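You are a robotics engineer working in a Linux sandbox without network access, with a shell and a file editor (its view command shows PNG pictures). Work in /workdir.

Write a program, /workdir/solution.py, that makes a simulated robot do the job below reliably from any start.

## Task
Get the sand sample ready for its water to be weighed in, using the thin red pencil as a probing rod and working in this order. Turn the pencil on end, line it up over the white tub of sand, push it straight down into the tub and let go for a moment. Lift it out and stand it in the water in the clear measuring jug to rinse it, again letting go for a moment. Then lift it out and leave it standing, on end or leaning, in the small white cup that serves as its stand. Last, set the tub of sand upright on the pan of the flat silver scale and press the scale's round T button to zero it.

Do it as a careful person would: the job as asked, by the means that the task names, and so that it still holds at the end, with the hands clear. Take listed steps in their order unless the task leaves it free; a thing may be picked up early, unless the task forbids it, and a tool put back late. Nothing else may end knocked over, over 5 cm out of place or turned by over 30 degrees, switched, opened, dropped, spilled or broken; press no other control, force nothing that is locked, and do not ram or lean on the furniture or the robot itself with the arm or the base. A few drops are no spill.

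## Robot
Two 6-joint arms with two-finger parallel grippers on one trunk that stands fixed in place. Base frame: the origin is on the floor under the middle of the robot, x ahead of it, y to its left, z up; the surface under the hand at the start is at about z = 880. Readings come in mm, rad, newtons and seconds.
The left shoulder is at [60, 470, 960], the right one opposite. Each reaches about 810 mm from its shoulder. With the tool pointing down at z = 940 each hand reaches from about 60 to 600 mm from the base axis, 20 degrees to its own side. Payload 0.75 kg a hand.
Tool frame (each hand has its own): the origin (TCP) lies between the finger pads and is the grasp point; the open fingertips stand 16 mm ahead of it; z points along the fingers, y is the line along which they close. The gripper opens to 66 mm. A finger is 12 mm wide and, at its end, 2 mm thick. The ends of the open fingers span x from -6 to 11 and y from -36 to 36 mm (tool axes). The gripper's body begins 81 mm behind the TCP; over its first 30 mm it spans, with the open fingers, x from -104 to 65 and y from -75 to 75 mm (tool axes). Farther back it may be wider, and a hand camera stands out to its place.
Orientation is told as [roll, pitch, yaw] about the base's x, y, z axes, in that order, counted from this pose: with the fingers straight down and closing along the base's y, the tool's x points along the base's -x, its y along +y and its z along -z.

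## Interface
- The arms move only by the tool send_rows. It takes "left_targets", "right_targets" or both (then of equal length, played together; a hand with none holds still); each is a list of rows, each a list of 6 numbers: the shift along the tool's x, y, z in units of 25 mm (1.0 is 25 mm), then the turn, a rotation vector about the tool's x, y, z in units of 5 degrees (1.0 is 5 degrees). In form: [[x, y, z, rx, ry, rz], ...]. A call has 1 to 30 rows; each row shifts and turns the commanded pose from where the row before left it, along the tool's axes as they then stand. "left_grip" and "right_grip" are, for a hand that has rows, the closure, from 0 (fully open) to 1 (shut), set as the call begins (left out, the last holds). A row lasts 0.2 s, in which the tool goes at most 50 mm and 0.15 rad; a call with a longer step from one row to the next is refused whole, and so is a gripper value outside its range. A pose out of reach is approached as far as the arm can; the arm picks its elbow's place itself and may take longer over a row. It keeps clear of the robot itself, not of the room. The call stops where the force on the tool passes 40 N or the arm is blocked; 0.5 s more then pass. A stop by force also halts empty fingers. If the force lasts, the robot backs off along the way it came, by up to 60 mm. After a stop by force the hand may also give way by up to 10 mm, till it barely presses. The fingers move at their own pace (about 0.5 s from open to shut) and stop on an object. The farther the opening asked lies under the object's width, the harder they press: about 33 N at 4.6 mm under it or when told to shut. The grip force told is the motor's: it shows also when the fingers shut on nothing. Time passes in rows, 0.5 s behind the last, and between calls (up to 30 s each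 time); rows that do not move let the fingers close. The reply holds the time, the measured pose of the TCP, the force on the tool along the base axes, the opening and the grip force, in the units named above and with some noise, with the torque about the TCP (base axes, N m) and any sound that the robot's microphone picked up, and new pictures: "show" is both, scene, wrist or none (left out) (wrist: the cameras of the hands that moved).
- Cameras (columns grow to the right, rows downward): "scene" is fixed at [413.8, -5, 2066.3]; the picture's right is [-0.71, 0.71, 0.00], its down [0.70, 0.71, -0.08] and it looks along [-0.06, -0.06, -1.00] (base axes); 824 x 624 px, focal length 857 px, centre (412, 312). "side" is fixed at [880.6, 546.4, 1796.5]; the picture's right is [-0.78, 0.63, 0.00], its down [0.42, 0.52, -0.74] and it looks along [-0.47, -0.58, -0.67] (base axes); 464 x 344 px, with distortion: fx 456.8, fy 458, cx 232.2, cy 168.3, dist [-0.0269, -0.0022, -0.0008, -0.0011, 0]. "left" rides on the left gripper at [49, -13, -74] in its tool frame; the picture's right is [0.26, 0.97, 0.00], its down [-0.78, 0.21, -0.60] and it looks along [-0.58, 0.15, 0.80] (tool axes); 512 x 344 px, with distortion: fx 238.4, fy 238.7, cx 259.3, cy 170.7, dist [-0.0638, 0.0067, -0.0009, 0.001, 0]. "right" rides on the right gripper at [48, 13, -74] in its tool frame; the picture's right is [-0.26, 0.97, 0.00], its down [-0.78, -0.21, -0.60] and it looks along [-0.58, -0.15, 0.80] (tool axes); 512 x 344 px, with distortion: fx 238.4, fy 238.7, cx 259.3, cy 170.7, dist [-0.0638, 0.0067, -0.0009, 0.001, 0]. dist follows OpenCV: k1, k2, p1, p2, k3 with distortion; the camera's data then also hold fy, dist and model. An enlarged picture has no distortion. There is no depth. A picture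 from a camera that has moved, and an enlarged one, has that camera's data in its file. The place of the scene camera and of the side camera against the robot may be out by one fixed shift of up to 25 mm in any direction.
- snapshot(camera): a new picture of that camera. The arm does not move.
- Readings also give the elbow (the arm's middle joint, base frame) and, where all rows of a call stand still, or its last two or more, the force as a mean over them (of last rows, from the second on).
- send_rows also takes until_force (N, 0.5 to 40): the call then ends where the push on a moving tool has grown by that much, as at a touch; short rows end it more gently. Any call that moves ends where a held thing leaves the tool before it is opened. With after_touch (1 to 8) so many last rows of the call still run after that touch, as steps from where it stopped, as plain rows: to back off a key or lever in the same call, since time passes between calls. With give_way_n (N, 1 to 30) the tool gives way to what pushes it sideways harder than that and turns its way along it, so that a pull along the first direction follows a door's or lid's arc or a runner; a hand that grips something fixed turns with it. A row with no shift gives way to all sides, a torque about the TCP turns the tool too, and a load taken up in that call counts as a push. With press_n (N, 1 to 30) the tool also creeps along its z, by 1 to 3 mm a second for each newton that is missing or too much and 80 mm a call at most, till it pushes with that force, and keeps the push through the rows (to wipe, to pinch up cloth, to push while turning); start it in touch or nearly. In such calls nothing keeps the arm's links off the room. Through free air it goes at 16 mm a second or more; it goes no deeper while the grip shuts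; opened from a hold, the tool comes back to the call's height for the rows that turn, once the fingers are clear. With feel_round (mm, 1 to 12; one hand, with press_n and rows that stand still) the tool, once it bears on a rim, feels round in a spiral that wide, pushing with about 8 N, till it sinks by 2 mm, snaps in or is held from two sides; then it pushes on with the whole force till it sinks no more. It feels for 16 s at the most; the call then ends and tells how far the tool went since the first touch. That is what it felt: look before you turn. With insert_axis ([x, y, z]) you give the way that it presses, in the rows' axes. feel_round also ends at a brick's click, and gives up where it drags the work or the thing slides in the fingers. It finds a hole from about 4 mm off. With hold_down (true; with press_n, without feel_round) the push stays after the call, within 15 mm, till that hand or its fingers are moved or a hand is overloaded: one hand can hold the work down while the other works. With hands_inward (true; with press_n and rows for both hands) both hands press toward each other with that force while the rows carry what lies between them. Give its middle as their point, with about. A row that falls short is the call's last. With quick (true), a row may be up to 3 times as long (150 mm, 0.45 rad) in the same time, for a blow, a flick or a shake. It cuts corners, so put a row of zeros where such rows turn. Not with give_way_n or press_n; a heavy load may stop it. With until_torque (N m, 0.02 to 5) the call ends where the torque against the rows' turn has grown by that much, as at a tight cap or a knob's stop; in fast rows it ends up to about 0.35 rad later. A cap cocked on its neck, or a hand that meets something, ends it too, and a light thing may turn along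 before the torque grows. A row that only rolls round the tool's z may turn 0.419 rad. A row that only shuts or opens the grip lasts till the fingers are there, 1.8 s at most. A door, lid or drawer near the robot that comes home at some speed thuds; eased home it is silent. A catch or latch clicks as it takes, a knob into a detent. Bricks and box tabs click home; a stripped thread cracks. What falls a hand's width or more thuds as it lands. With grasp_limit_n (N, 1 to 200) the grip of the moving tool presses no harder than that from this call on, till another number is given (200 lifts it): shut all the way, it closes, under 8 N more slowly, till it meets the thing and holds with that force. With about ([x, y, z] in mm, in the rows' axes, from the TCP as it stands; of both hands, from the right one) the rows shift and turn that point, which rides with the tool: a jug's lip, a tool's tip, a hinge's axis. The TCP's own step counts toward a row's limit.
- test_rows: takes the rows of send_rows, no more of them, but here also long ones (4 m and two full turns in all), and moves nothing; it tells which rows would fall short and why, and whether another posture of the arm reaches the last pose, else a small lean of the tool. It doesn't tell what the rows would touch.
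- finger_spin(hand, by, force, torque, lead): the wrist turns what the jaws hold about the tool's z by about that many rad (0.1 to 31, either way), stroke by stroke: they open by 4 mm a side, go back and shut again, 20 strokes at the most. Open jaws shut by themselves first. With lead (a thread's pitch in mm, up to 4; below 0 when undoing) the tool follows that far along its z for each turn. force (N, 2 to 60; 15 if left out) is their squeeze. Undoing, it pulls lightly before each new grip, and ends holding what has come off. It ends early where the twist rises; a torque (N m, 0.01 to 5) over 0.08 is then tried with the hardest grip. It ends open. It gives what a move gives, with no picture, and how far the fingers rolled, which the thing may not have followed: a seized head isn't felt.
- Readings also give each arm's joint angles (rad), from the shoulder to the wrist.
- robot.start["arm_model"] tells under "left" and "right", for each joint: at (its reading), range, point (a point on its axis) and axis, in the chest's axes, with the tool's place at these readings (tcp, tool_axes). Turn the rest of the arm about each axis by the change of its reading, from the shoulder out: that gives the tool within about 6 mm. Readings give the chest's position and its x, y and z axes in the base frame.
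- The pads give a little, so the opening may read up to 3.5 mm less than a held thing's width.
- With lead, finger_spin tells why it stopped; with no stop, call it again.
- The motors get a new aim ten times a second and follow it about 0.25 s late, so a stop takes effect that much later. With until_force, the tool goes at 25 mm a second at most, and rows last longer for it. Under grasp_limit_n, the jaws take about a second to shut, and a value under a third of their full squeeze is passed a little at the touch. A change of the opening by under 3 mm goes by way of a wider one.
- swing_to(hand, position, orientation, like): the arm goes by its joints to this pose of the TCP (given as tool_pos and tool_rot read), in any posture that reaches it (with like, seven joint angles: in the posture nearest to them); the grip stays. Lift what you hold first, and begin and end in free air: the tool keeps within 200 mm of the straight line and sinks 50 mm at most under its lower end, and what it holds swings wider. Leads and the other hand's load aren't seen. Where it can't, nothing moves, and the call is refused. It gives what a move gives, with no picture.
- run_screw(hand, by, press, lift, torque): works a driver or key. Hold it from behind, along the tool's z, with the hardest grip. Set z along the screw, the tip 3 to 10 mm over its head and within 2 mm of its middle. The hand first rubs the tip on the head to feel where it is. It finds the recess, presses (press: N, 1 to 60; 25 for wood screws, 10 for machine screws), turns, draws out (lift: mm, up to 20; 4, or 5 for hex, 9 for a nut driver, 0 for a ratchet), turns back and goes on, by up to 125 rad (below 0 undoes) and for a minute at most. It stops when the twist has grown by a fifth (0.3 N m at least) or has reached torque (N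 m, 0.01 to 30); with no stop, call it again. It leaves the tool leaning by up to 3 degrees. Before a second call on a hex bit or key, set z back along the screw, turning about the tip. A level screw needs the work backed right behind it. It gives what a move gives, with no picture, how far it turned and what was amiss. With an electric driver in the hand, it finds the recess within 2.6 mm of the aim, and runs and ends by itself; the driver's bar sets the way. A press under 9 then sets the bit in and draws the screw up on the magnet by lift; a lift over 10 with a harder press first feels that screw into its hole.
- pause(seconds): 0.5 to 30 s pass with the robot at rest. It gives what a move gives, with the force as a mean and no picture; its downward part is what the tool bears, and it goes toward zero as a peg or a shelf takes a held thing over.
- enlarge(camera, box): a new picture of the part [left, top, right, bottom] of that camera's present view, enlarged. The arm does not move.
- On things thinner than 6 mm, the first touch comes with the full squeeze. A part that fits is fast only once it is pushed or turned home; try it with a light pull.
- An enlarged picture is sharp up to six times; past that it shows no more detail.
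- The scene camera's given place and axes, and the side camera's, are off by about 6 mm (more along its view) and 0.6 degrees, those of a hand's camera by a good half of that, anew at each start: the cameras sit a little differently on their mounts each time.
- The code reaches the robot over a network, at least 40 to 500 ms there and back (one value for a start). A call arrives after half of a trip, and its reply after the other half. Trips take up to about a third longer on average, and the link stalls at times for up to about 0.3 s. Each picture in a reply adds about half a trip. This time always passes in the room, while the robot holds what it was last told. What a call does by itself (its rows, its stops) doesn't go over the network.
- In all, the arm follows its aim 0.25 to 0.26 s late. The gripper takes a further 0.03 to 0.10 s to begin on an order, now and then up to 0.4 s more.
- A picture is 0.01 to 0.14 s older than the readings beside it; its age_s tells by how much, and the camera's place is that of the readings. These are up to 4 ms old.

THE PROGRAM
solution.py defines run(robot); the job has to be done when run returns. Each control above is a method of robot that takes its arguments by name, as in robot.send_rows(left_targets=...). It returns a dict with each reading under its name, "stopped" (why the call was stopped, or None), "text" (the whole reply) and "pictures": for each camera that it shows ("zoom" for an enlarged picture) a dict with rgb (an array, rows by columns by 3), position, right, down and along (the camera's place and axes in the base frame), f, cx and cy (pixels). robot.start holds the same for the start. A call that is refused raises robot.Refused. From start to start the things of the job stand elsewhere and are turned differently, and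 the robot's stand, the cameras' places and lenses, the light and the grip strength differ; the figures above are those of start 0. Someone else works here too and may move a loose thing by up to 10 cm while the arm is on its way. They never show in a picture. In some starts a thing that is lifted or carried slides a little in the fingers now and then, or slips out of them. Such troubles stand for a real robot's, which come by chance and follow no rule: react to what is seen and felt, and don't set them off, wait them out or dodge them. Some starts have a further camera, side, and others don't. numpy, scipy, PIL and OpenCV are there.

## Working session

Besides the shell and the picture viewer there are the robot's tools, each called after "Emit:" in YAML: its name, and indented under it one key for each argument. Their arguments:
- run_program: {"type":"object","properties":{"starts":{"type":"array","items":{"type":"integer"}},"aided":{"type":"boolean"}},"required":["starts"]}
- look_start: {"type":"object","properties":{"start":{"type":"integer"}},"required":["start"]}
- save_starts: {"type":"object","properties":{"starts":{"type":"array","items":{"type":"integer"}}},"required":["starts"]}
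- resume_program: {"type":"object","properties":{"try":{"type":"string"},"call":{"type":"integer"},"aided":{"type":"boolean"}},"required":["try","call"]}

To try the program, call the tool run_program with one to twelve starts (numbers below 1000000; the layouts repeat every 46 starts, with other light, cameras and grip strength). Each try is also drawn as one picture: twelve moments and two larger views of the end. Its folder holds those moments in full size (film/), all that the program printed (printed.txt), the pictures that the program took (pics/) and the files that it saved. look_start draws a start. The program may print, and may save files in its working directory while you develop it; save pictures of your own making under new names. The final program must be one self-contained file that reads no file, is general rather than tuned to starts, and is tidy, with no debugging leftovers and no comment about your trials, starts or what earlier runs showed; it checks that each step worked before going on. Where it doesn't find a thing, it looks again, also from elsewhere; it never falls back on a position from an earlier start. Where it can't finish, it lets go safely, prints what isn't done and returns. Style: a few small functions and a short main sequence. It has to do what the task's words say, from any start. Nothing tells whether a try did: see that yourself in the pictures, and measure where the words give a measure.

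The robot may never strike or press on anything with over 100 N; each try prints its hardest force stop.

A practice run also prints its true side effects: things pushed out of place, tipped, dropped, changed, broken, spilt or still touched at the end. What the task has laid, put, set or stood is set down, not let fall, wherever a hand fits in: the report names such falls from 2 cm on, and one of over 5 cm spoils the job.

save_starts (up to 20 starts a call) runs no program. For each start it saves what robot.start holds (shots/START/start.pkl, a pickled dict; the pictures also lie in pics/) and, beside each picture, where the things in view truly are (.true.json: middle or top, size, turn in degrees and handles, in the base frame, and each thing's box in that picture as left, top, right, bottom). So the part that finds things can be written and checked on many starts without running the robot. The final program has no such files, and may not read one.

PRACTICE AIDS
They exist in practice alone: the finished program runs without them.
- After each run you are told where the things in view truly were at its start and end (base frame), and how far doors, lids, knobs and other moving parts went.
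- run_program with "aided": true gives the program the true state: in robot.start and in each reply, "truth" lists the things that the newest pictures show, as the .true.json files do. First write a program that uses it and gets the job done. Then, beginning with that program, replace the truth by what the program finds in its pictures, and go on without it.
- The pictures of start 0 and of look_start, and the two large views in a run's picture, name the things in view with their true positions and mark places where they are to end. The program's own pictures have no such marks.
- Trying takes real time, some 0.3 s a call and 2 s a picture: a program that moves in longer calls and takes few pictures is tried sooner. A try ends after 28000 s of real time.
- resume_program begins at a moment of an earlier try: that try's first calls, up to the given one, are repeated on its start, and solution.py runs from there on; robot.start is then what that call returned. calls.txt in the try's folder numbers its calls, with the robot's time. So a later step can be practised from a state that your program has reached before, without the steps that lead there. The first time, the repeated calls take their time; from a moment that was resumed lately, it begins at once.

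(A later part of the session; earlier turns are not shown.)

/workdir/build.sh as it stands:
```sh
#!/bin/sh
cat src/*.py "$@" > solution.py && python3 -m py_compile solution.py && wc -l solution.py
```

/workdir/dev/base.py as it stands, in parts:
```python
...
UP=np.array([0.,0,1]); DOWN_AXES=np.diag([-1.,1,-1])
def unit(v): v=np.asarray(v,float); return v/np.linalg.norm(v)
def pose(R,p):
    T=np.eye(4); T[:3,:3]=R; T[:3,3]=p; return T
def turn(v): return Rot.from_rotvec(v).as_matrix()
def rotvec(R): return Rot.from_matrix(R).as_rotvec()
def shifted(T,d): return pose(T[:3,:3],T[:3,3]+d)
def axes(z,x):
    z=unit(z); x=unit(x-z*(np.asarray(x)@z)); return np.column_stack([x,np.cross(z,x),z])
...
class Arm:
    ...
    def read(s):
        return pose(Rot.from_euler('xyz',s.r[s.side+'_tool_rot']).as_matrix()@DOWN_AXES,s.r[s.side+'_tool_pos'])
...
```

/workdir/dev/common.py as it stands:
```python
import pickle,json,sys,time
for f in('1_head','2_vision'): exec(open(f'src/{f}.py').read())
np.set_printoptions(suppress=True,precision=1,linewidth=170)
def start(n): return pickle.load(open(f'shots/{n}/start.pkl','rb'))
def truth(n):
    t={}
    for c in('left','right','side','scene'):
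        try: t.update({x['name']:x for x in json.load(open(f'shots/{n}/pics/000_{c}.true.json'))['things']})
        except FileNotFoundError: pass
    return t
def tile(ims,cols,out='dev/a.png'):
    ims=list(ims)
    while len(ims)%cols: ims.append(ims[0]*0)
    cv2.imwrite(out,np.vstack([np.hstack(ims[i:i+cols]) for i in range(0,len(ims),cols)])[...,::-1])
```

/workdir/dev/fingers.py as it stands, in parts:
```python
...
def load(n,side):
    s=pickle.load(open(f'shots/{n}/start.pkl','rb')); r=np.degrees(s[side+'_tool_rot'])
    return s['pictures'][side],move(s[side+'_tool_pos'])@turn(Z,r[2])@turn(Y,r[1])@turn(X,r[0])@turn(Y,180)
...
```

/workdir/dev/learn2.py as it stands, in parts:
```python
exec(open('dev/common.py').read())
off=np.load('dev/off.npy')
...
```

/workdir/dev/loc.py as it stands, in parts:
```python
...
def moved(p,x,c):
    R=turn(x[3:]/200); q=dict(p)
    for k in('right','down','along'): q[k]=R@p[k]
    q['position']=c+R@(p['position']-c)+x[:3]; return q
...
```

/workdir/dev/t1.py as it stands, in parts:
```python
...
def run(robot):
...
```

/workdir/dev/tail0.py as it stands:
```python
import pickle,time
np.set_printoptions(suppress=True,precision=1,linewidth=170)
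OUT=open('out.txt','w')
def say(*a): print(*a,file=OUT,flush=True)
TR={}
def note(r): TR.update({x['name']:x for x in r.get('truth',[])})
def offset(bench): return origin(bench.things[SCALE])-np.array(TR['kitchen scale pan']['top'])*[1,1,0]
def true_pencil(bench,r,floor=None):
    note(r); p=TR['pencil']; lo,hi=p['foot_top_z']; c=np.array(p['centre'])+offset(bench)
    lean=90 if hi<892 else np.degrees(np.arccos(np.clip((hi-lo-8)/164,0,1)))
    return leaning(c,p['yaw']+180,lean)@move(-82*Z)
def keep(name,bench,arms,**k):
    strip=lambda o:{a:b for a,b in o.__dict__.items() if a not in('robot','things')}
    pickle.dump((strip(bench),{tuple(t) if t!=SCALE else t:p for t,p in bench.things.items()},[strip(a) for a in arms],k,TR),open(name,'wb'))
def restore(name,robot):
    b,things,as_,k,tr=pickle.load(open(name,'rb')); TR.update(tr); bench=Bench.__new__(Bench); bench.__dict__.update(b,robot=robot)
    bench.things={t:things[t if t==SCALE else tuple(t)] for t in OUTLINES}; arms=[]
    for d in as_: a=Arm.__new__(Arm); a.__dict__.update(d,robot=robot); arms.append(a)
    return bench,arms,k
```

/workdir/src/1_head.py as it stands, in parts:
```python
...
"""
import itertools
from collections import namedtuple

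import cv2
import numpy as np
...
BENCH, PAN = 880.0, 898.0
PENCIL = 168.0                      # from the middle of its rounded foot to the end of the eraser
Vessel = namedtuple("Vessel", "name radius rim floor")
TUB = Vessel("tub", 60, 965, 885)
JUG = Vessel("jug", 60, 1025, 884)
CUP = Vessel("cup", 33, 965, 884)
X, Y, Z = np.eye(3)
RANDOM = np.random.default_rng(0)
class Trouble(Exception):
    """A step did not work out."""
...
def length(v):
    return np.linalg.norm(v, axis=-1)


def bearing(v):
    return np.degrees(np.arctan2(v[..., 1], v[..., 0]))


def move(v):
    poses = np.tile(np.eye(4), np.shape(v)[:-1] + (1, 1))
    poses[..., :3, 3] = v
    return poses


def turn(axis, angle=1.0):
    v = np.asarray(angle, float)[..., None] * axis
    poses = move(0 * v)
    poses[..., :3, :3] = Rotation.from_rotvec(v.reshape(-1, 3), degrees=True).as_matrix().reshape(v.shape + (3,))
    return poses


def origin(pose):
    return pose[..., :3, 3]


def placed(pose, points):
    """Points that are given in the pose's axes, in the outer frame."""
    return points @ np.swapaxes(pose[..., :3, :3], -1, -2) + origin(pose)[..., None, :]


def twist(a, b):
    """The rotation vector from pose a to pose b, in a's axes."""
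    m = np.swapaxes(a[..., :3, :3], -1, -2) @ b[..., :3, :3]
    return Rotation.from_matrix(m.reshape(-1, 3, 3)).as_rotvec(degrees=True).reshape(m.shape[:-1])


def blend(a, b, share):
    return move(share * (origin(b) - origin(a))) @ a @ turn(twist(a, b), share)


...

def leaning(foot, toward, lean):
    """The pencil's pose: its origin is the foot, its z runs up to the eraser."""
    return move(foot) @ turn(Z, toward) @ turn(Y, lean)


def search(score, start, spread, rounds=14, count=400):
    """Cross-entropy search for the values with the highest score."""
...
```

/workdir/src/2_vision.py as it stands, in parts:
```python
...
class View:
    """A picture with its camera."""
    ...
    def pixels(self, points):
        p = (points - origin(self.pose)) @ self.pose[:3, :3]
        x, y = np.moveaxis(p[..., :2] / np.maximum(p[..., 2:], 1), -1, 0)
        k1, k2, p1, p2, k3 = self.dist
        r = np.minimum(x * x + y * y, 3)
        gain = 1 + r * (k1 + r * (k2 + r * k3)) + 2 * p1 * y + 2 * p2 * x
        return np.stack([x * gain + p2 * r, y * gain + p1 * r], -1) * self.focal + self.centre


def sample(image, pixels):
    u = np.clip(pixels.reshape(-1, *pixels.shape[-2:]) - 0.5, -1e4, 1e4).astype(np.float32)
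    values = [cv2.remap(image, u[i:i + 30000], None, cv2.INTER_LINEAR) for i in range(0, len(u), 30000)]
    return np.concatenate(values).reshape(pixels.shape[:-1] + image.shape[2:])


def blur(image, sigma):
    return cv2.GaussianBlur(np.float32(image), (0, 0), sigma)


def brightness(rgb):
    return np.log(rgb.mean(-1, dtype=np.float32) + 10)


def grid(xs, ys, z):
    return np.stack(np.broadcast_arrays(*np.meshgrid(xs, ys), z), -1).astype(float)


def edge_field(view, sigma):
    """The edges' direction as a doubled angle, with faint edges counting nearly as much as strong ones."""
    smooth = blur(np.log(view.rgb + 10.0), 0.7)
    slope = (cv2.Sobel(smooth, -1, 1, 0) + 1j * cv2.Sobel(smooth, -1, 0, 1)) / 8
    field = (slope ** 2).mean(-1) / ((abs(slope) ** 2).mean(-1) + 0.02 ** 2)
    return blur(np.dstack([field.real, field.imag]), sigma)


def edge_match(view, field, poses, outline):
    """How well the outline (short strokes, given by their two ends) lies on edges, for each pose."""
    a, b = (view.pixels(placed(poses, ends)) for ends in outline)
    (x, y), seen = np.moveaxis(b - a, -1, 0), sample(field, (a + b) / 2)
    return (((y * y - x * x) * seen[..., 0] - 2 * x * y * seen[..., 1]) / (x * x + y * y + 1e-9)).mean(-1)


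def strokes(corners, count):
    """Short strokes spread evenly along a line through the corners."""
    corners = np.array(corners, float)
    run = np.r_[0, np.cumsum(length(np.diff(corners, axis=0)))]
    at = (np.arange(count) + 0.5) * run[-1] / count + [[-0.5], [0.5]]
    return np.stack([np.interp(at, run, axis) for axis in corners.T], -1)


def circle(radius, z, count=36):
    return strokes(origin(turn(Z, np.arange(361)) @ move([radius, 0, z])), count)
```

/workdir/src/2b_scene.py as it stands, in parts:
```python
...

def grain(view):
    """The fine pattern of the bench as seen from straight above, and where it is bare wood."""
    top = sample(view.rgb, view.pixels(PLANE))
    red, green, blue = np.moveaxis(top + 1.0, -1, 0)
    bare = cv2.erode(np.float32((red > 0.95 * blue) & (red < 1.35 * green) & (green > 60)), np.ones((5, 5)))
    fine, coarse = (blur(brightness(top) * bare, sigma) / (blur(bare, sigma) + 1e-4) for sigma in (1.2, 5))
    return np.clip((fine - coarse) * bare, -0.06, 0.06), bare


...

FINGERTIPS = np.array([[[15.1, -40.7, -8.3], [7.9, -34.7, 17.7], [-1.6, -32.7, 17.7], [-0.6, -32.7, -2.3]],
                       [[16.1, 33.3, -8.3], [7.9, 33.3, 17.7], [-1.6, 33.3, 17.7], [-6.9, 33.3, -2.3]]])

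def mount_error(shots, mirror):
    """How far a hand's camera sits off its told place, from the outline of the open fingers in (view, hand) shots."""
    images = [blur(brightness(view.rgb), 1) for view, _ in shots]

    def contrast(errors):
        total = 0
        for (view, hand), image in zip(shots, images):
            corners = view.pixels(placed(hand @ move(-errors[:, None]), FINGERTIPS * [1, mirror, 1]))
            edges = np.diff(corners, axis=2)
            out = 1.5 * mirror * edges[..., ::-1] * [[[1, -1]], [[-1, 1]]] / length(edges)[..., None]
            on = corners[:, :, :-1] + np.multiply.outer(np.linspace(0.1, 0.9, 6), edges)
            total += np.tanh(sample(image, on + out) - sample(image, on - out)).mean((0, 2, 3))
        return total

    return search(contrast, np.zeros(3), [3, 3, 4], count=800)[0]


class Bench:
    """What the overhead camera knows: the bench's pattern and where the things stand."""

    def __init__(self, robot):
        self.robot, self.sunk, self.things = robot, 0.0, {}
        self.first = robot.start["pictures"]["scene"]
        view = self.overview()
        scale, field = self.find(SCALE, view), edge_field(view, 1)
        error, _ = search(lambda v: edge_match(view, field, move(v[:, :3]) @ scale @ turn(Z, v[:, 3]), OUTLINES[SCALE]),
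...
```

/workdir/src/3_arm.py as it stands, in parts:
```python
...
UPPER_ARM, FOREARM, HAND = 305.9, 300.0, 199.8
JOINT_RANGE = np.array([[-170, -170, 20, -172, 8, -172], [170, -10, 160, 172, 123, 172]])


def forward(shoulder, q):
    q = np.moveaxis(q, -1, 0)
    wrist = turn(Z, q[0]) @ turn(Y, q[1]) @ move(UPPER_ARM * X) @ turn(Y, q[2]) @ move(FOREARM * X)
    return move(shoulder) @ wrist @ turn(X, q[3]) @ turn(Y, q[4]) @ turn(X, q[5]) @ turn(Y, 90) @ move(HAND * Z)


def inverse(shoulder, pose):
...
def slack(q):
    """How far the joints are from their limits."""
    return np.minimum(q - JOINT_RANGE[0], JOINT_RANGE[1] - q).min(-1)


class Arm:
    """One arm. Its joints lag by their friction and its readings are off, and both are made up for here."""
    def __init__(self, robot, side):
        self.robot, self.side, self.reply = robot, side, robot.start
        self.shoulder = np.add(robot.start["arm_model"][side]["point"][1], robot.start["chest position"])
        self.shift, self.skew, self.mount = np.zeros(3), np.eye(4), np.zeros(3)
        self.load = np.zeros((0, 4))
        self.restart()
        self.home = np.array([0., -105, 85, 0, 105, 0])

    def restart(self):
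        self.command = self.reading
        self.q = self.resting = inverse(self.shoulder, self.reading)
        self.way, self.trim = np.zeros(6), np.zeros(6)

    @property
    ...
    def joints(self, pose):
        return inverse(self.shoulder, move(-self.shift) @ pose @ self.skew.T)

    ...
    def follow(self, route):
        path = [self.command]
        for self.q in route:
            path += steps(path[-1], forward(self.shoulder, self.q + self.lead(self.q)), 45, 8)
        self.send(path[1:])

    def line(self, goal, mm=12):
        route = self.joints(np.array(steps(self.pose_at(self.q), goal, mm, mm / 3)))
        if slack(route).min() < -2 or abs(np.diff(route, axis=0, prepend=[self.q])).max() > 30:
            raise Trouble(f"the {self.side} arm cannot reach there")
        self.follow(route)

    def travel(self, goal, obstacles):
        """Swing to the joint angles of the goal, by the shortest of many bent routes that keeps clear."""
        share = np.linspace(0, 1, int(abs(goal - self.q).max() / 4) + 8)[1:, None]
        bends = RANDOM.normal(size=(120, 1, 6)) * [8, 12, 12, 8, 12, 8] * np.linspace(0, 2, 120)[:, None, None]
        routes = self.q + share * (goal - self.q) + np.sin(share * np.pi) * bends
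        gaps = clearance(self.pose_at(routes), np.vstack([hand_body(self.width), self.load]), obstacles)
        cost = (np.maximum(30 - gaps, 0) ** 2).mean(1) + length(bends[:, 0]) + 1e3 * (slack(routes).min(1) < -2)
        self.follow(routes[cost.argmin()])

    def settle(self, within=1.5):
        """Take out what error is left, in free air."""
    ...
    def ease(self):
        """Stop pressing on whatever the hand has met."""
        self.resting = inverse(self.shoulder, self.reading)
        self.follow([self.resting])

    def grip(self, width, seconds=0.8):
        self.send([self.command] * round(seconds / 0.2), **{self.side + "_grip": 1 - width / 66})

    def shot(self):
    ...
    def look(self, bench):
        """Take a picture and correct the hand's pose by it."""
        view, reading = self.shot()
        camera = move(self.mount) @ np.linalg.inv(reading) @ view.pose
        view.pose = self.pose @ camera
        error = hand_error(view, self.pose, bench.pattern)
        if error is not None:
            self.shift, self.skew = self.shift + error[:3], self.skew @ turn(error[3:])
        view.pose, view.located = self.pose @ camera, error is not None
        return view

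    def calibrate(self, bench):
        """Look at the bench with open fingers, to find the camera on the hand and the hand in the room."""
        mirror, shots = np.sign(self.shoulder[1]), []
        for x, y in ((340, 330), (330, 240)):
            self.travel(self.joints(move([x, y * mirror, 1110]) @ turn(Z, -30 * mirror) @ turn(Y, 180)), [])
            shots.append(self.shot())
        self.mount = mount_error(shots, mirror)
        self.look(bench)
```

Emit:
resume_program:
  try: "runs/017_start47"
  call: 47
  aided: true

```text
start 47: the program crashed; ended at 103 s after 11 calls; force stops 0; side effects: none; picture: runs/018_start47/film.png
truly, at the start (base frame, mm): pencil middle [401.0, 220.0, 884.0], turned 76.0 degrees; sand tub middle [422.0, -81.0, 923.0], turned -57.0 degrees; measuring jug middle [615.0, 214.0, 952.0], turned -4.0 degrees; dosing cup middle [565.0, 56.0, 923.0], turned 68.0 degrees; kitchen scale pan top [678.0, -147.0, 898.0], turned -90.0 degrees; kitchen scale tare button middle [573.0, -212.0, 899.0], slid to -0.0 (shut 0.0, open 2.0); mixer switch middle [616.0, 410.0, 1157.0], turned to -60.0 degrees (shut -60.0, open 60.0); marker pen middle [380.0, -247.0, 889.0], turned -90.0 degrees; gauging trowel middle [380.0, -805.0, 908.0], turned -90.0 degrees; belt start button middle [604.0, -606.0, 943.0], slid to -0.0 (shut 0.0, open 4.0); belt stop button middle [604.0, -672.0, 943.0], slid to -0.0 (shut 0.0, open 4.0); mixer paddle middle [690.0, 410.0, 977.0], turned to -0.0 degrees (shut 0.0, open 360.0); mixing bowl middle [690.0, 410.0, 965.0], turned -90.0 degrees; belt direction switch middle [667.0, -606.0, 944.0], turned to -35.0 degrees (shut -35.0, open 35.0)
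truly, at the end (base frame, mm): pencil middle [584.0, 255.0, 969.0], turned -69.0 degrees; sand tub middle [422.0, -81.0, 923.0], turned -57.0 degrees; measuring jug middle [615.0, 214.0, 952.0], turned -3.0 degrees; dosing cup middle [565.0, 56.0, 923.0], turned 68.0 degrees; kitchen scale pan top [678.0, -147.0, 898.0], turned -90.0 degrees; kitchen scale tare button middle [573.0, -212.0, 899.0], slid to -0.0 (shut 0.0, open 2.0); mixer switch middle [616.0, 410.0, 1157.0], turned to -60.0 degrees (shut -60.0, open 60.0); mixer paddle middle [690.0, 410.0, 977.0], turned to -0.0 degrees (shut 0.0, open 360.0); mixing bowl middle [690.0, 410.0, 965.0], turned -90.0 degrees; mixer head middle [775.0, 410.0, 1180.0], slid to 0.0 (shut 0.0, open 170.0); marker pen middle [380.0, -247.0, 889.0], turned -90.0 degrees; mortar mixer plug middle [946.0, 230.0, 995.0], turned -90.0 degrees; mortar mixer cord middle [920.0, 270.0, 902.0]; gauging trowel middle [380.0, -805.0, 908.0], turned -90.0 degrees; plasticiser pump middle [928.0, 90.0, 1085.0], slid to -0.0 (shut 0.0, open 13.0); belt start button middle [604.0, -606.0, 943.0], slid to -0.0 (shut 0.0, open 4.0)
truly, parts that move: kitchen scale tare button slides from 0 (shut) to 2 (open) mm: -0 at the start, -0 to -0 on the way, -0 at the end; mixer switch turns from -60 (shut) to 60 (open) degrees: -60 at the start, -60 to -60 on the way, -60 at the end; belt start button slides from 0 (shut) to 4 (open) mm: -0 at the start, -0 to -0 on the way, -0 at the end; belt stop button slides from 0 (shut) to 4 (open) mm: -0 at the start, -0 to -0 on the way, -0 at the end; mixer paddle turns from 0 (shut) to 360 (open) degrees: -0 at the start, -0 to -0 on the way, -0 at the end; belt direction switch turns from -35 (shut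) to 35 (open) degrees: -35 at the start, -35 to -35 on the way, -35 at the end; mixer head slides from 0 (shut) to 170 (open) mm: 0 at the start, 0 to 0 on the way, 0 at the end; second tool chest drawer slides from 0 (shut) to 375 (open) mm: 0 at the start, 0 to 0 on the way, 0 at the end
Traceback (most recent call last):
  File "solution.py", line 623, in run
    L.grip(66,.2); quick(bench,robot,7); pen(bench,L,'later')
                   ~~~~~^^^^^^^^^^^^^^^
  File "solution.py", line 612, in quick
    say('   ',round(r['clock'],1),'foot',f,'dir',round(bearing(P[:3,2])),TR['pencil']['foot_top_z'],'top',origin(P@move(164*Z))-origin(bench.things[JUG]))
                    ~^^^^^^^^^
KeyError: 'clock'
```

```bash
cd /workdir; cat runs/018_*/out.txt | cut -c1-220
```

```text
down -36 101.7 foot [-15.9  39.1 887. ] dir 0 lean 0.0 [883.0, 1055.0] w 6.1 inhand [12.8 -0.1 18.6] jug [615.0, 214.0, 952.0]
```

```bash
cd /workdir; sed -i "s/say('   ',round(r\['clock'\],1),'foot',f,/say('   ',i,'mid',origin(P@move(82*Z))-origin(bench.things[JUG]),'foot',f,/" dev/t3.py; LC_ALL=C ./build.sh dev/tail0.py dev/t3.py
```

```text
626 solution.py
```

Emit:
resume_program:
  try: "runs/017_start47"
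  call: 47
  aided: true

```text
start 47: the program ran to its end; ended at 199 s after 114 calls; force stops 0; side effects: water jug is still touched; picture: runs/019_start47/film.png
truly, at the start (base frame, mm): pencil middle [401.0, 220.0, 884.0], turned 76.0 degrees; sand tub middle [422.0, -81.0, 923.0], turned -57.0 degrees; measuring jug middle [615.0, 214.0, 952.0], turned -4.0 degrees; dosing cup middle [565.0, 56.0, 923.0], turned 68.0 degrees; kitchen scale pan top [678.0, -147.0, 898.0], turned -90.0 degrees; kitchen scale tare button middle [573.0, -212.0, 899.0], slid to -0.0 (shut 0.0, open 2.0); mixer switch middle [616.0, 410.0, 1157.0], turned to -60.0 degrees (shut -60.0, open 60.0); marker pen middle [380.0, -247.0, 889.0], turned -90.0 degrees; gauging trowel middle [380.0, -805.0, 908.0], turned -90.0 degrees; belt start button middle [604.0, -606.0, 943.0], slid to -0.0 (shut 0.0, open 4.0); belt stop button middle [604.0, -672.0, 943.0], slid to -0.0 (shut 0.0, open 4.0); mixer paddle middle [690.0, 410.0, 977.0], turned to -0.0 degrees (shut 0.0, open 360.0); mixing bowl middle [690.0, 410.0, 965.0], turned -90.0 degrees; belt direction switch middle [667.0, -606.0, 944.0], turned to -35.0 degrees (shut -35.0, open 35.0)
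truly, at the end (base frame, mm): pencil middle [598.0, 215.0, 955.0], turned -69.0 degrees; sand tub middle [422.0, -81.0, 923.0], turned -57.0 degrees; measuring jug middle [615.0, 211.0, 952.0], turned -2.0 degrees; dosing cup middle [565.0, 56.0, 923.0], turned 68.0 degrees; kitchen scale pan top [678.0, -147.0, 898.0], turned -90.0 degrees; kitchen scale tare button middle [573.0, -212.0, 899.0], slid to -0.0 (shut 0.0, open 2.0); mixer paddle middle [690.0, 410.0, 977.0], turned to -0.0 degrees (shut 0.0, open 360.0); mixer switch middle [616.0, 410.0, 1157.0], turned to -60.0 degrees (shut -60.0, open 60.0); mixing bowl middle [690.0, 410.0, 965.0], turned -90.0 degrees; mixer head middle [775.0, 410.0, 1180.0], slid to 0.0 (shut 0.0, open 170.0); marker pen middle [380.0, -247.0, 889.0], turned -90.0 degrees; mortar mixer plug middle [946.0, 230.0, 995.0], turned -90.0 degrees; mortar mixer cord middle [920.0, 270.0, 902.0]; gauging trowel middle [380.0, -805.0, 908.0], turned -90.0 degrees; plasticiser pump middle [928.0, 90.0, 1085.0], slid to -0.0 (shut 0.0, open 13.0); belt start button middle [604.0, -606.0, 943.0], slid to -0.0 (shut 0.0, open 4.0)
truly, parts that move: kitchen scale tare button slides from 0 (shut) to 2 (open) mm: -0 at the start, -0 to -0 on the way, -0 at the end; mixer switch turns from -60 (shut) to 60 (open) degrees: -60 at the start, -60 to -60 on the way, -60 at the end; belt start button slides from 0 (shut) to 4 (open) mm: -0 at the start, -0 to -0 on the way, -0 at the end; belt stop button slides from 0 (shut) to 4 (open) mm: -0 at the start, -0 to -0 on the way, -0 at the end; mixer paddle turns from 0 (shut) to 360 (open) degrees: -0 at the start, -0 to -0 on the way, -0 at the end; belt direction switch turns from -35 (shut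) to 35 (open) degrees: -35 at the start, -35 to -35 on the way, -35 at the end; mixer head slides from 0 (shut) to 170 (open) mm: 0 at the start, 0 to 0 on the way, 0 at the end; plasticiser pump slides from 0 (shut) to 13 (open) mm: -0 at the start, -0 to -0 on the way, -0 at the end
```

```bash
cd /workdir; cat runs/019_*/out.txt | cut -c1-220; tail -n 32 runs/019*/calls.txt | tr '\n' ';'
```

```text
down -36 104.3 foot [-15.5  30.7 887.5] dir 112 lean 6.3 [883.0, 1054.0] w 6.1 inhand [ 7.8 -0.2 12.1] jug [615.0, 214.0, 953.0]
    0 mid [-16.9  40.1 969. ] foot [-14.4  31.4 887.5] dir 106 [883.0, 1054.0] top [ -19.4   48.8 1050.5]
    1 mid [-16.9  40.1 969. ] foot [-14.4  31.4 887.5] dir 106 [883.0, 1054.0] top [ -19.4   48.8 1050.5]
    2 mid [-16.9  40.1 969. ] foot [-14.4  31.4 887.5] dir 106 [883.0, 1054.0] top [ -19.4   48.8 1050.5]
    3 mid [-16.9  40.1 969. ] foot [-14.4  31.4 887.5] dir 106 [883.0, 1054.0] top [ -19.4   48.8 1050.5]
    4 mid [-16.9  40.1 969. ] foot [-14.4  31.4 887.5] dir 106 [883.0, 1054.0] top [ -19.4   48.8 1050.5]
    5 mid [-16.9  40.1 969. ] foot [-14.4  31.4 887.5] dir 106 [883.0, 1054.0] top [ -19.4   48.8 1050.5]
    6 mid [-16.9  40.1 969. ] foot [-14.4  31.4 887.5] dir 106 [883.0, 1054.0] top [ -19.4   48.8 1050.5]
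later 114.6 foot [-14.4  31.4 887.5] dir 106 lean 6.3 [883.0, 1054.0] w 66.2 inhand [14.4 -3.1 10.6] jug [615.0, 214.0, 952.0]
shut 117.8 foot [-15.7  30.6 887.5] dir 111 lean 6.3 [883.0, 1054.0] w 6.6 inhand [14.5 -0.  10.6] jug [615.0, 214.0, 952.0]
down -28 125.5 foot [ -7.3  17.9 891.5] dir 115 lean 11.0 [888.0, 1057.0] w 6.6 inhand [12.6 -0.6  9.3] jug [615.0, 214.0, 952.0]
    0 mid [-14.9  35.1 967. ] foot [ -7.9  18.5 887. ] dir 113 [883.0, 1051.0] top [ -22.    51.6 1047. ]
    1 mid [-14.9  35.1 967. ] foot [ -7.9  18.5 887. ] dir 113 [883.0, 1051.0] top [ -22.    51.6 1047. ]
    2 mid [-14.9  35.1 967. ] foot [ -7.9  18.5 887. ] dir 113 [883.0, 1051.0] top [ -22.    51.6 1047. ]
    3 mid [-14.9  35.1 967. ] foot [ -7.9  18.5 887. ] dir 113 [883.0, 1051.0] top [ -22.    51.6 1047. ]
    4 mid [-14.9  35.1 967. ] foot [ -7.9  18.5 887. ] dir 113 [883.0, 1051.0] top [ -22.    51.6 1047. ]
    5 mid [-14.9  35.1 967. ] foot [ -7.9  18.5 887. ] dir 113 [883.0, 1051.0] top [ -22.    51.6 1047. ]
    6 mid [-14.9  35.1 967. ] foot [ -7.9  18.5 887. ] dir 113 [883.0, 1051.0] top [ -22.    51.6 1047. ]
later 136.0 foot [ -7.9  18.5 887. ] dir 113 lean 12.7 [883.0, 1051.0] w 65.8 inhand [ 6.  -2.1  6.4] jug [615.0, 214.0, 952.0]
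shut 139.2 foot [ -8.6  16.6 888. ] dir 114 lean 12.7 [884.0, 1052.0] w 6.4 inhand [ 7.4 -0.3  6.9] jug [615.0, 214.0, 952.0]
down -20 145.0 foot [ -2.3  10.4 891.5] dir 114 lean 16.8 [887.0, 1052.0] w 6.4 inhand [ 7.3 -0.4  6.9] jug [615.0, 215.0, 953.0]
    0 mid [-10.9  32.1 966. ] foot [ -2.3  11.8 887. ] dir 113 [883.0, 1049.0] top [ -19.5   52.3 1045. ]
    1 mid [-10.9  32.1 966. ] foot [ -2.3  11.8 887. ] dir 113 [883.0, 1049.0] top [ -19.5   52.3 1045. ]
    2 mid [-10.9  32.1 966. ] foot [ -2.3  11.8 887. ] dir 113 [883.0, 1049.0] top [ -19.5   52.3 1045. ]
    3 mid [-10.9  32.1 966. ] foot [ -2.3  11.8 887. ] dir 113 [883.0, 1049.0] top [ -19.5   52.3 1045. ]
    4 mid [-10.9  32.1 966. ] foot [ -2.3  11.8 887. ] dir 113 [883.0, 1049.0] top [ -19.5   52.3 1045. ]
    5 mid [-10.9  32.1 966. ] foot [ -2.3  11.8 887. ] dir 113 [883.0, 1049.0] top [ -19.5   52.3 1045. ]
    6 mid [-10.9  32.1 966. ] foot [ -2.3  11.8 887. ] dir 113 [883.0, 1049.0] top [ -19.5   52.3 1045. ]
later 155.4 foot [ -2.3  11.8 887. ] dir 113 lean 15.5 [883.0, 1049.0] w 65.8 inhand [10.  -0.6  9. ] jug [615.0, 215.0, 952.0]
shut 158.6 foot [ -3.   11.5 887. ] dir 111 lean 15.5 [883.0, 1049.0] w 6.4 inhand [10.7 -0.   9. ] jug [615.0, 215.0, 952.0]
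down -10 165.3 foot [ -2.3   1.1 891.5] dir 111 lean 19.1 [888.0, 1051.0] w 6.4 inhand [10.1  0.4  9.4] jug [615.0, 215.0, 952.0]
    0 mid [ -9.9  26.1 964. ] foot [ -1.2  -0.7 887. ] dir 108 [883.0, 1045.0] top [ -18.6   52.9 1041. ]
    1 mid [ -9.9  26.1 964. ] foot [ -1.2  -0.7 887. ] dir 108 [883.0, 1045.0] top [ -18.6   52.9 1041. ]
    2 mid [ -9.9  26.1 964. ] foot [ -1.2  -0.7 887. ] dir 108 [883.0, 1045.0] top [ -18.6   52.9 1041. ]
    3 mid [ -9.9  26.1 964. ] foot [ -1.2  -0.7 887. ] dir 108 [883.0, 1045.0] top [ -18.6   52.9 1041. ]
    4 mid [ -9.9  26.1 964. ] foot [ -1.2  -0.7 887. ] dir 108 [883.0, 1045.0] top [ -18.6   52.9 1041. ]
    5 mid [ -9.9  26.1 964. ] foot [ -1.2  -0.7 887. ] dir 108 [883.0, 1045.0] top [ -18.6   52.9 1041. ]
    6 mid [ -9.9  26.1 964. ] foot [ -1.2  -0.7 887. ] dir 108 [883.0, 1045.0] top [ -18.6   52.9 1041. ]
later 175.9 foot [ -1.2  -0.7 887. ] dir 108 lean 20.1 [883.0, 1045.0] w 65.8 inhand [ 5.9 -1.6 11.4] jug [615.0, 215.0, 952.0]
shut 179.2 foot [ -1.3  -1.4 887. ] dir 110 lean 20.1 [883.0, 1045.0] w 6.6 inhand [ 6.7  0.2 11.1] jug [615.0, 215.0, 952.0]
down 0 184.9 foot [  2.9 -11.7 888.5] dir 112 lean 24.7 [885.0, 1042.0] w 6.6 inhand [ 5.7  0.6 11.3] jug [614.0, 215.0, 953.0]
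    0 mid [ -0.9   5.1 955. ] foot [ 12.8 -37.1 886. ] dir 108 [882.0, 1028.0] top [ -14.6   47.2 1024. ]
    1 mid [ -0.9   5.1 955. ] foot [ 12.8 -37.1 886. ] dir 108 [882.0, 1028.0] top [ -14.6   47.2 1024. ]
    2 mid [ -0.9   5.1 955. ] foot [ 12.8 -37.1 886. ] dir 108 [882.0, 1028.0] top [ -14.6   47.2 1024. ]
    3 mid [ -0.9   5.1 955. ] foot [ 12.8 -37.1 886. ] dir 108 [882.0, 1028.0] top [ -14.6   47.2 1024. ]
    4 mid [ -0.9   5.1 955. ] foot [ 12.8 -37.1 886. ] dir 108 [882.0, 1028.0] top [ -14.6   47.2 1024. ]
    5 mid [ -0.9   5.1 955. ] foot [ 12.8 -37.1 886. ] dir 108 [882.0, 1028.0] top [ -14.6   47.2 1024. ]
    6 mid [ -0.9   5.1 955. ] foot [ 12.8 -37.1 886. ] dir 108 [882.0, 1028.0] top [ -14.6   47.2 1024. ]
later 195.3 foot [ 12.8 -37.1 886. ] dir 108 lean 32.7 [882.0, 1028.0] w 65.7 inhand [ 0.4 -5.  22.1] jug [614.0, 215.0, 952.0]
shut 198.6 foot [ 14.  -40.3 886. ] dir 111 lean 32.7 [882.0, 1028.0] w 0.0 inhand [ 2.8  2.  26.1] jug [615.0, 211.0, 952.0]
130 167.5 s snapshot;131 169.2 s pause;132 169.4 s snapshot;133 171.1 s pause;134 171.2 s snapshot;135 172.9 s pause;136 173.2 s snapshot;137 174.9 s pause;138 175.9 s send_rows;139 178.1 s send_rows;140 179.2 s send_rows;141 180.1 s send_rows;142 181.0 s send_rows;143 181.8 s send_rows;144 183.1 s send_rows;145 183.9 s send_rows;146 184.9 s send_rows;147 186.3 s send_rows;148 186.4 s snapshot;149 186.6 s snapshot;150 186.8 s snapshot;151 187.0 s snapshot;152 188.8 s pause;153 188.9 s snapshot;154 190.6 s pause;155 190.7 s snapshot;156 192.4 s pause;157 192.6 s snapshot;158 194.3 s pause;159 195.3 s send_rows;160 197.5 s send_rows;161 198.6 s send_rows;
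```

```bash
cd /workdir
python3 - <<'E'
exec(open('dev/common.py').read())
import glob
def view(f):
    p=json.load(open(f[:-4]+'.json')); p={k:np.array(v) if isinstance(v,list) else v for k,v in p.items()}; p['rgb']=cv2.imread(f)[...,::-1].copy(); return View(p)
ims=[]
for run,off in(('014_start1',[4.5,-22.3,-6.3]),('016_start47',[-3.6,-2.3,-5.4]),('015_start93',[-20,-2,0])):
    v=view(sorted(glob.glob(f'runs/{run}/pics/*zoom.png'))[3 if run[:3]=='014' else 0]) 
    for f in sorted(glob.glob(f'runs/{run}/pics/*zoom.png')):
        v=view(f); T=move(np.array([401,220,884.])+off)@turn(Z,76+180)
        im=sample(v.rgb,v.pixels(placed(T,grid(np.arange(-100,100,1/6),np.arange(-12,12,1/6),0))))
        if im.mean()>40: ims.append(im.copy()); r=im.astype(float); rho=(r[...,0]-2*r[...,1]+r[...,2])/(r.sum(-1)+60); ims.append(np.uint8(np.clip(rho*600+60,0,255))[...,None].repeat(3,-1))
for im in ims:
    for x in range(0,200,10): cv2.line(im,(x*6,0),(x*6,12),(0,255,255)); cv2.putText(im,str(x-18),(x*6+2,22),0,.4,(0,255,255))
tile(ims,1)
E
```

```text
(no output)
```

View /workdir/dev/a.png

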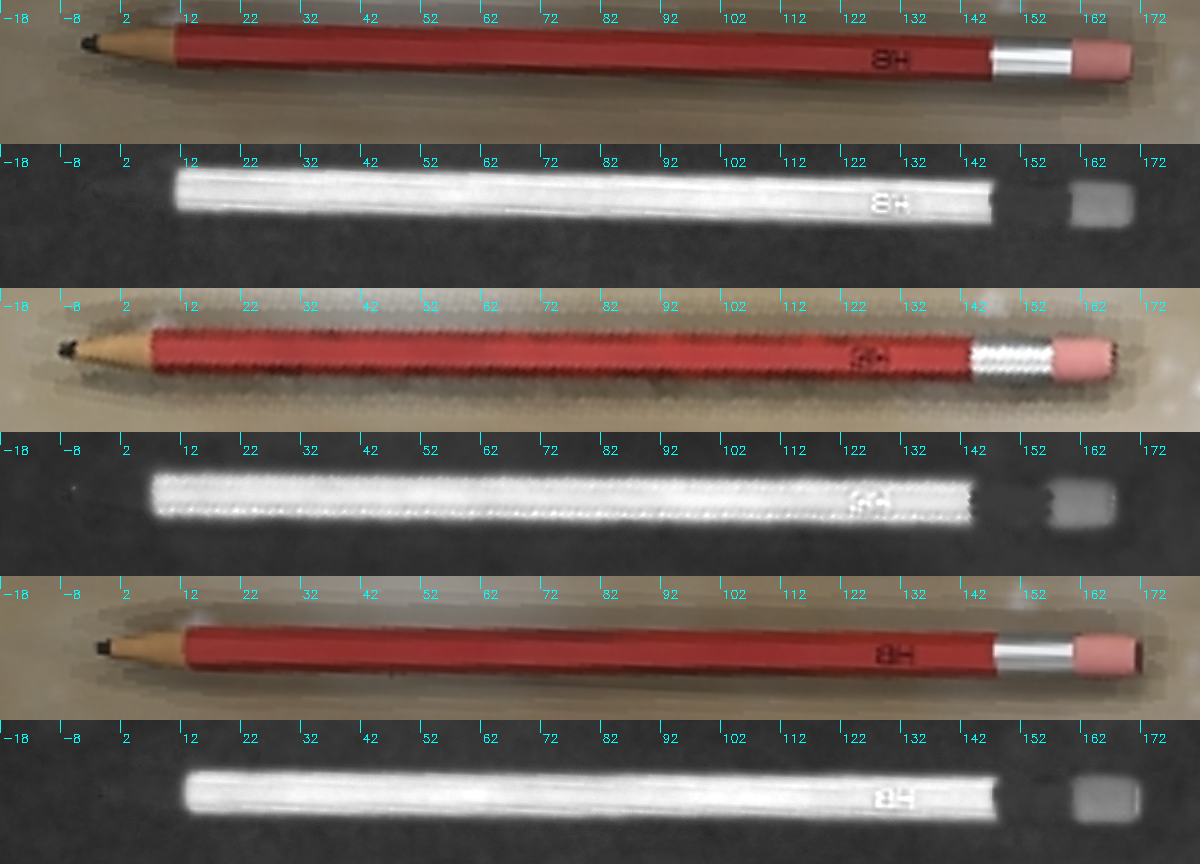

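```bash
cd /workdir; python3 - <<'E'
import re
s=open('src/1_head.py').read()
s=s.replace('''import itertools
from collections import namedtuple
''','''import itertools
from collections import namedtuple
from functools import cached_property
''')
s=s.replace('''Vessel = namedtuple("Vessel", "name radius rim floor")
TUB = Vessel("tub", 60, 965, 885)
JUG = Vessel("jug", 60, 1025, 884)
CUP = Vessel("cup", 33, 965, 884)
''','''FOOT = 887.0                        # the height of that middle on the floor of a vessel
Thing = namedtuple("Thing", "name radius rim")
VESSELS = TUB, JUG, CUP = Thing("tub", 60, 965), Thing("jug", 60, 1025), Thing("cup", 33, 965)
SCALE = Thing("scale", 100, PAN)
''')
s=s.replace('''def bearing(v):''','''def unit(v):
    return v / length(v)[..., None]


def bearing(v):''')
s=s.replace('''def leaning(foot, toward, lean):
    """The pencil's pose: its origin is the foot, its z runs up to the eraser."""
    return move(foot) @ turn(Z, toward) @ turn(Y, lean)
''','''def pointing(start, end, side):
    """Poses at start whose z points to end, with their x toward side."""
    z = unit(end - start)
    y = unit(np.cross(z, side))
    poses = move(start)
    poses[..., :3, :3] = np.stack([np.cross(y, z), y, z], -1)
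    return poses


def tipped(poses, pivot, toward, angle):
    """The poses tilted about the pivot, so that their top goes toward a direction."""
    return move(pivot) @ turn(unit(np.cross(Z, toward)), angle) @ move(-pivot) @ poses
''')
open('src/1_head.py','w').write(s)

s=open('src/2_vision.py').read()
a=s.index('def edge_field'); b=s.index('def edge_match')
s=s[:a]+s[b:]
s=s.replace('''* self.focal + self.centre
''','''* self.focal + self.centre

    @cached_property
    def edges(self):
        """The edges' direction as a doubled angle; faint edges count nearly as much as strong ones."""
        smooth = blur(np.log(self.rgb + 10.0), 0.7)
        slope = (cv2.Sobel(smooth, -1, 1, 0) + 1j * cv2.Sobel(smooth, -1, 0, 1)) / 8
        field = (slope ** 2).mean(-1) / ((abs(slope) ** 2).mean(-1) + 0.02 ** 2)
        return np.dstack([field.real, field.imag])

    @cached_property
    def redness(self):
        red, green, blue = np.moveaxis(np.float32(self.rgb), -1, 0)
        return blur((red - 2 * green + blue) / (red + green + blue + 60), 0.7)
''')
a=s.index('def edge_match'); b=s.index('def strokes')
s=s[:a]+s[b:]
s+='''def box(x0, x1, y0, y1, z, count):
    return strokes([[x0, y0, z], [x1, y0, z], [x1, y1, z], [x0, y1, z], [x0, y0, z]], count)


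def edge_match(views, outline, sigma):
    """A score for poses: how well the outline's strokes lie on edges of the views."""
    fields = [blur(view.edges, sigma) for view in views]

    def score(poses):
        total = 0
        for view, field in zip(views, fields):
            a, b = (view.pixels(placed(poses, ends)) for ends in outline)
            (x, y), seen = np.moveaxis(b - a, -1, 0), sample(field, (a + b) / 2)
            total += (((y * y - x * x) * seen[..., 0] - 2 * x * y * seen[..., 1]) / (x * x + y * y + 1e-9)).mean(-1)
        return total / len(views)

    return score


'''
open('src/2_vision.py','w').write(s)

s=open('src/2b_scene.py').read()
grain=s[s.index('def grain(view)'):s.index('class Bench')]
new='''# ---------------------------------------------------------------- finding the hands

PLANE = grid(np.arange(130, 920), np.arange(-520, 560), BENCH)
'''+grain[grain.index('FINGERTIPS = '):grain.index('def mount_error')]+grain[:grain.index('FINGERTIPS = ')]+grain[grain.index('def mount_error'):]+'''# ---------------------------------------------------------------- finding the things

BUTTON = np.array([-105, -65, 901.])
DISPLAY = grid(np.arange(-115, -94, 0.5), np.arange(-28, 28, 0.5), PAN)
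HANDLE_AND_SPOUT = np.hstack([strokes([[62, y, 1021], [90, y, 1017]], 6) for y in (-8, 8)]
                             + [strokes([[-48, y, 1025], [-72, y / 4, 1025]], 4) for y in (-37, 37)])
OUTLINES = {
    SCALE: np.hstack([box(-132.6, 96.2, -98.7, 98.7, PAN, 40), box(-117, -93, -30, 30, PAN, 12),
                      circle(9, 0, 8) + BUTTON]),
    TUB: np.hstack([circle(59, 964), circle(51, 898, 24)]),
    CUP: np.hstack([circle(32.5, 964), circle(26, 883, 24)]),
    JUG: np.hstack([circle(59, 1025), circle(50, 932, 24), circle(41, 898, 16), circle(48, 880, 16)]),
}
# Where the pencil's red ends: a point (toward the camera, sideways, along), the way out of the red, a weight.
RED_EDGES = np.array([[0, 3.7 * side, along, 0, side, 0, 1] for side in (-1, 1)
                      for along in (*range(16, 146, 11), 162, 166)]
                     + [[3.5, 0, 10, 0, 0, -1, 2], [3.5, 0, 146, 0, 0, 1, 3], [3.5, 0, 159, 0, 0, -1, 3],
                        [-3, 0, 169, -0.5, 0, 0.9, 3]])


def fit_outline(views, thing, places, lift=0):
    """The best pose and its score, searching from the likeliest of the places (x, y, heading)."""
    def poses(v):
        return move(v * [1, 1, 0] + lift * Z) @ turn(Z, v[..., 2])

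    coarse, fine = (edge_match(views, OUTLINES[thing], sigma) for sigma in (3, 1))
    ranks = np.argsort(-np.concatenate([coarse(poses(part)) for part in np.array_split(places, len(places) // 4000 + 1)]))
    fits = [search(lambda v: fine(poses(v)), places[i], [3, 3, 3 * (thing is SCALE)], 10, 150) for i in ranks[:8]]
    values, score = max(fits, key=lambda fit: fit[1])
    return poses(values), score


def pencil_match(views, ends, step):
    """How well pencils, given by their foot and a second point, fit the red in the views."""
    total = 0
    for view in views:
        poses = pointing(ends[:, 0], ends[:, 1], origin(view.pose) - ends[:, 0])
        inside, outside = (sample(view.redness, view.pixels(placed(poses, RED_EDGES[:, :3] + way * RED_EDGES[:, 3:6])))
                           for way in (-step, step))
        total += np.tanh((inside - outside) / (0.5 * abs(inside) + 0.08)) @ RED_EDGES[:, 6]
    return total / RED_EDGES[:, 6].sum() / len(views)


def fit_pencil(views, guesses, spread, doubt=lambda ends: 0, axes=np.eye(4)):
    """The pencil's foot and a second point of it, in these axes, and the score of the fit."""
    def score(step):
        return lambda v: pencil_match(views, placed(axes, v.reshape(-1, 2, 3)), step) - doubt(v.reshape(-1, 2, 3))

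    guesses = guesses.reshape(-1, 6)
    rough = [search(score(3.7), guesses[i], spread, 6) for i in np.argsort(-score(3.7)(guesses))[:5]]
    values, best = search(score(1.8), max(rough, key=lambda fit: fit[1])[0], np.minimum(spread, 2), 16)
    return values.reshape(2, 3), best


class Bench:
    """What is known of the bench: its pattern, where the things stand, and where the pencil is."""

    def __init__(self, robot):
        self.robot, self.sunk, self.things = robot, 0.0, {}
        self.pencil = self.pencil_in = self.pencil_view = None
        view = self.overview()
        self.find(SCALE, view)
        match = edge_match([view], OUTLINES[SCALE], 1)
        error, _ = search(lambda v: match(move(v[:, :3]) @ self.things[SCALE] @ turn(Z, v[:, 3])),
                          np.zeros(4), [3, 3, 12, 0.5], rounds=20)
        self.sunk = error[2]        # the scale's known size tells the camera's true height
        view.pose = move(-self.sunk * Z) @ view.pose
        self.pattern, self.mixer = grain(view)[0], self.find_mixer(view)
        self.survey(view)
        self.zero = self.display(view)

    def enlarged(self, corners):
        view = View(self.robot.enlarge(camera="scene", box=[int(v) for v in corners])["pictures"]["zoom"])
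        view.pose = move(-self.sunk * Z) @ view.pose
        return view

    def overview(self):
        """The whole overhead picture at twice its sharpness."""
        plain = self.robot.start["pictures"]["scene"]["rgb"]
        height, width = np.array(plain.shape[:2]) // 2
        quarters = []
        for y, x in itertools.product((0, height), (0, width)):
            view = self.enlarged([x, y, x + width, y + height])
            gain = np.median((plain[y:y + height, x:x + width] + 1.0) / (view.rgb[::2, ::2] + 1.0), (0, 1))
            quarters.append(np.uint8(np.clip(view.rgb * gain, 0, 255)))
        view.centre += view.rgb.shape[1::-1]
        view.rgb = np.vstack([np.hstack(quarters[:2]), np.hstack(quarters[2:])])
        return view

    def place(self, thing):
        return origin(self.things[thing])

    def free(self, thing, places):
        """Those of the places (x, y, heading) where no other vessel stands."""
        for other in set(self.things) - {thing, SCALE} if thing in VESSELS else ():
            places = places[length((places - self.place(other))[:, :2]) > 70]
        return places

    def find(self, thing, view):
        headings = (-24, -12, 0, 12, 24) if thing is SCALE else (0,)
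        places = np.vstack([grid(np.arange(200, 820, 5), np.arange(-360, 440, 5), h).reshape(-1, 3) for h in headings])
        pose, score = fit_outline([view], thing, self.free(thing, places))
        if score < 0.3:
            raise Trouble(f"the {thing.name} is not to be seen")
        if thing is TUB and length(origin(pose) - self.place(SCALE)) < SCALE.radius:
            pose, _ = fit_outline([view], TUB, grid(*(origin(pose)[:2, None] + [-4, 0, 4]), 0).reshape(-1, 3), PAN - BENCH)
        if thing is JUG:
            pose = pose @ turn(Z, edge_match([view], HANDLE_AND_SPOUT, 1)(pose @ turn(Z, np.arange(360))).argmax())
        self.things[thing] = pose

    def survey(self, view):
        self.things = {}
        for thing in OUTLINES:
            self.find(thing, view)
        self.pencil_view = view

    def check(self, thing, views):
        """Refine a thing's place from near by; it must not have been moved."""
        known = np.array([*self.place(thing)[:2], bearing(self.things[thing][:3, 0])])
        near, wide = (known + grid(*[np.arange(-reach, reach + 1, 4)] * 2, 0).reshape(-1, 3) for reach in (4, 120))
        (pose, score), (_, elsewhere) = (fit_outline(views, thing, self.free(thing, places), self.place(thing)[2])
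                                         for places in (near, wide))
        if score < max(0.1, elsewhere / 1.25):
            raise Trouble(f"the {thing.name} is no longer where it was")
        self.things[thing] = pose

    @staticmethod
    def find_mixer(view):
        """Tubes round the mixer, from the near corner of its green foot, if that is in the picture."""
        red, green, blue = np.moveaxis(np.float32(sample(view.rgb, view.pixels(PLANE + 20 * Z))), -1, 0)
        foot = PLANE[cv2.erode(np.uint8((green > 1.2 * red + 8) & (green > blue)), np.ones((9, 9))) > 0]
        foot = foot[foot[:, 1] > 100]
        return [[foot[:, 0].min() + x, foot[:, 1].min() + 120, -99, 110, BENCH, 1300] for x in (130, 260) if len(foot)]

    def display(self, view):
        return sample(brightness(view.rgb), view.pixels(placed(self.things[SCALE], DISPLAY)))

    def shows_zero(self, view):
        return cv2.matchTemplate(self.display(view), self.zero[2:-2, 2:-2], cv2.TM_CCOEFF_NORMED).max() > 0.85

    def pencil_guesses(self, view, vessel):
        """Pencils that lean on the vessel's rim or, without a vessel, lie along the red on the bench."""
        if vessel:
            radii = np.column_stack([0.8 * np.sqrt(RANDOM.random(8000)), np.ones(8000)]) * (vessel.radius - 6)
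            ends = origin(turn(Z, RANDOM.uniform(0, 360, radii.shape)) @ move(radii[..., None] * X))
            return ends + self.place(vessel) + np.outer([FOOT, vessel.rim], Z)
        top = sample(view.redness, view.pixels(PLANE + 4 * Z))
        red = PLANE[blur(top, 1) - cv2.dilate(cv2.erode(top, np.ones((13, 13))), np.ones((13, 13))) > 0.08] + 4 * Z
        a, b = RANDOM.choice(np.vstack([red, PLANE[::99, ::99].reshape(-1, 3) + 4 * Z]), (2, 20000))
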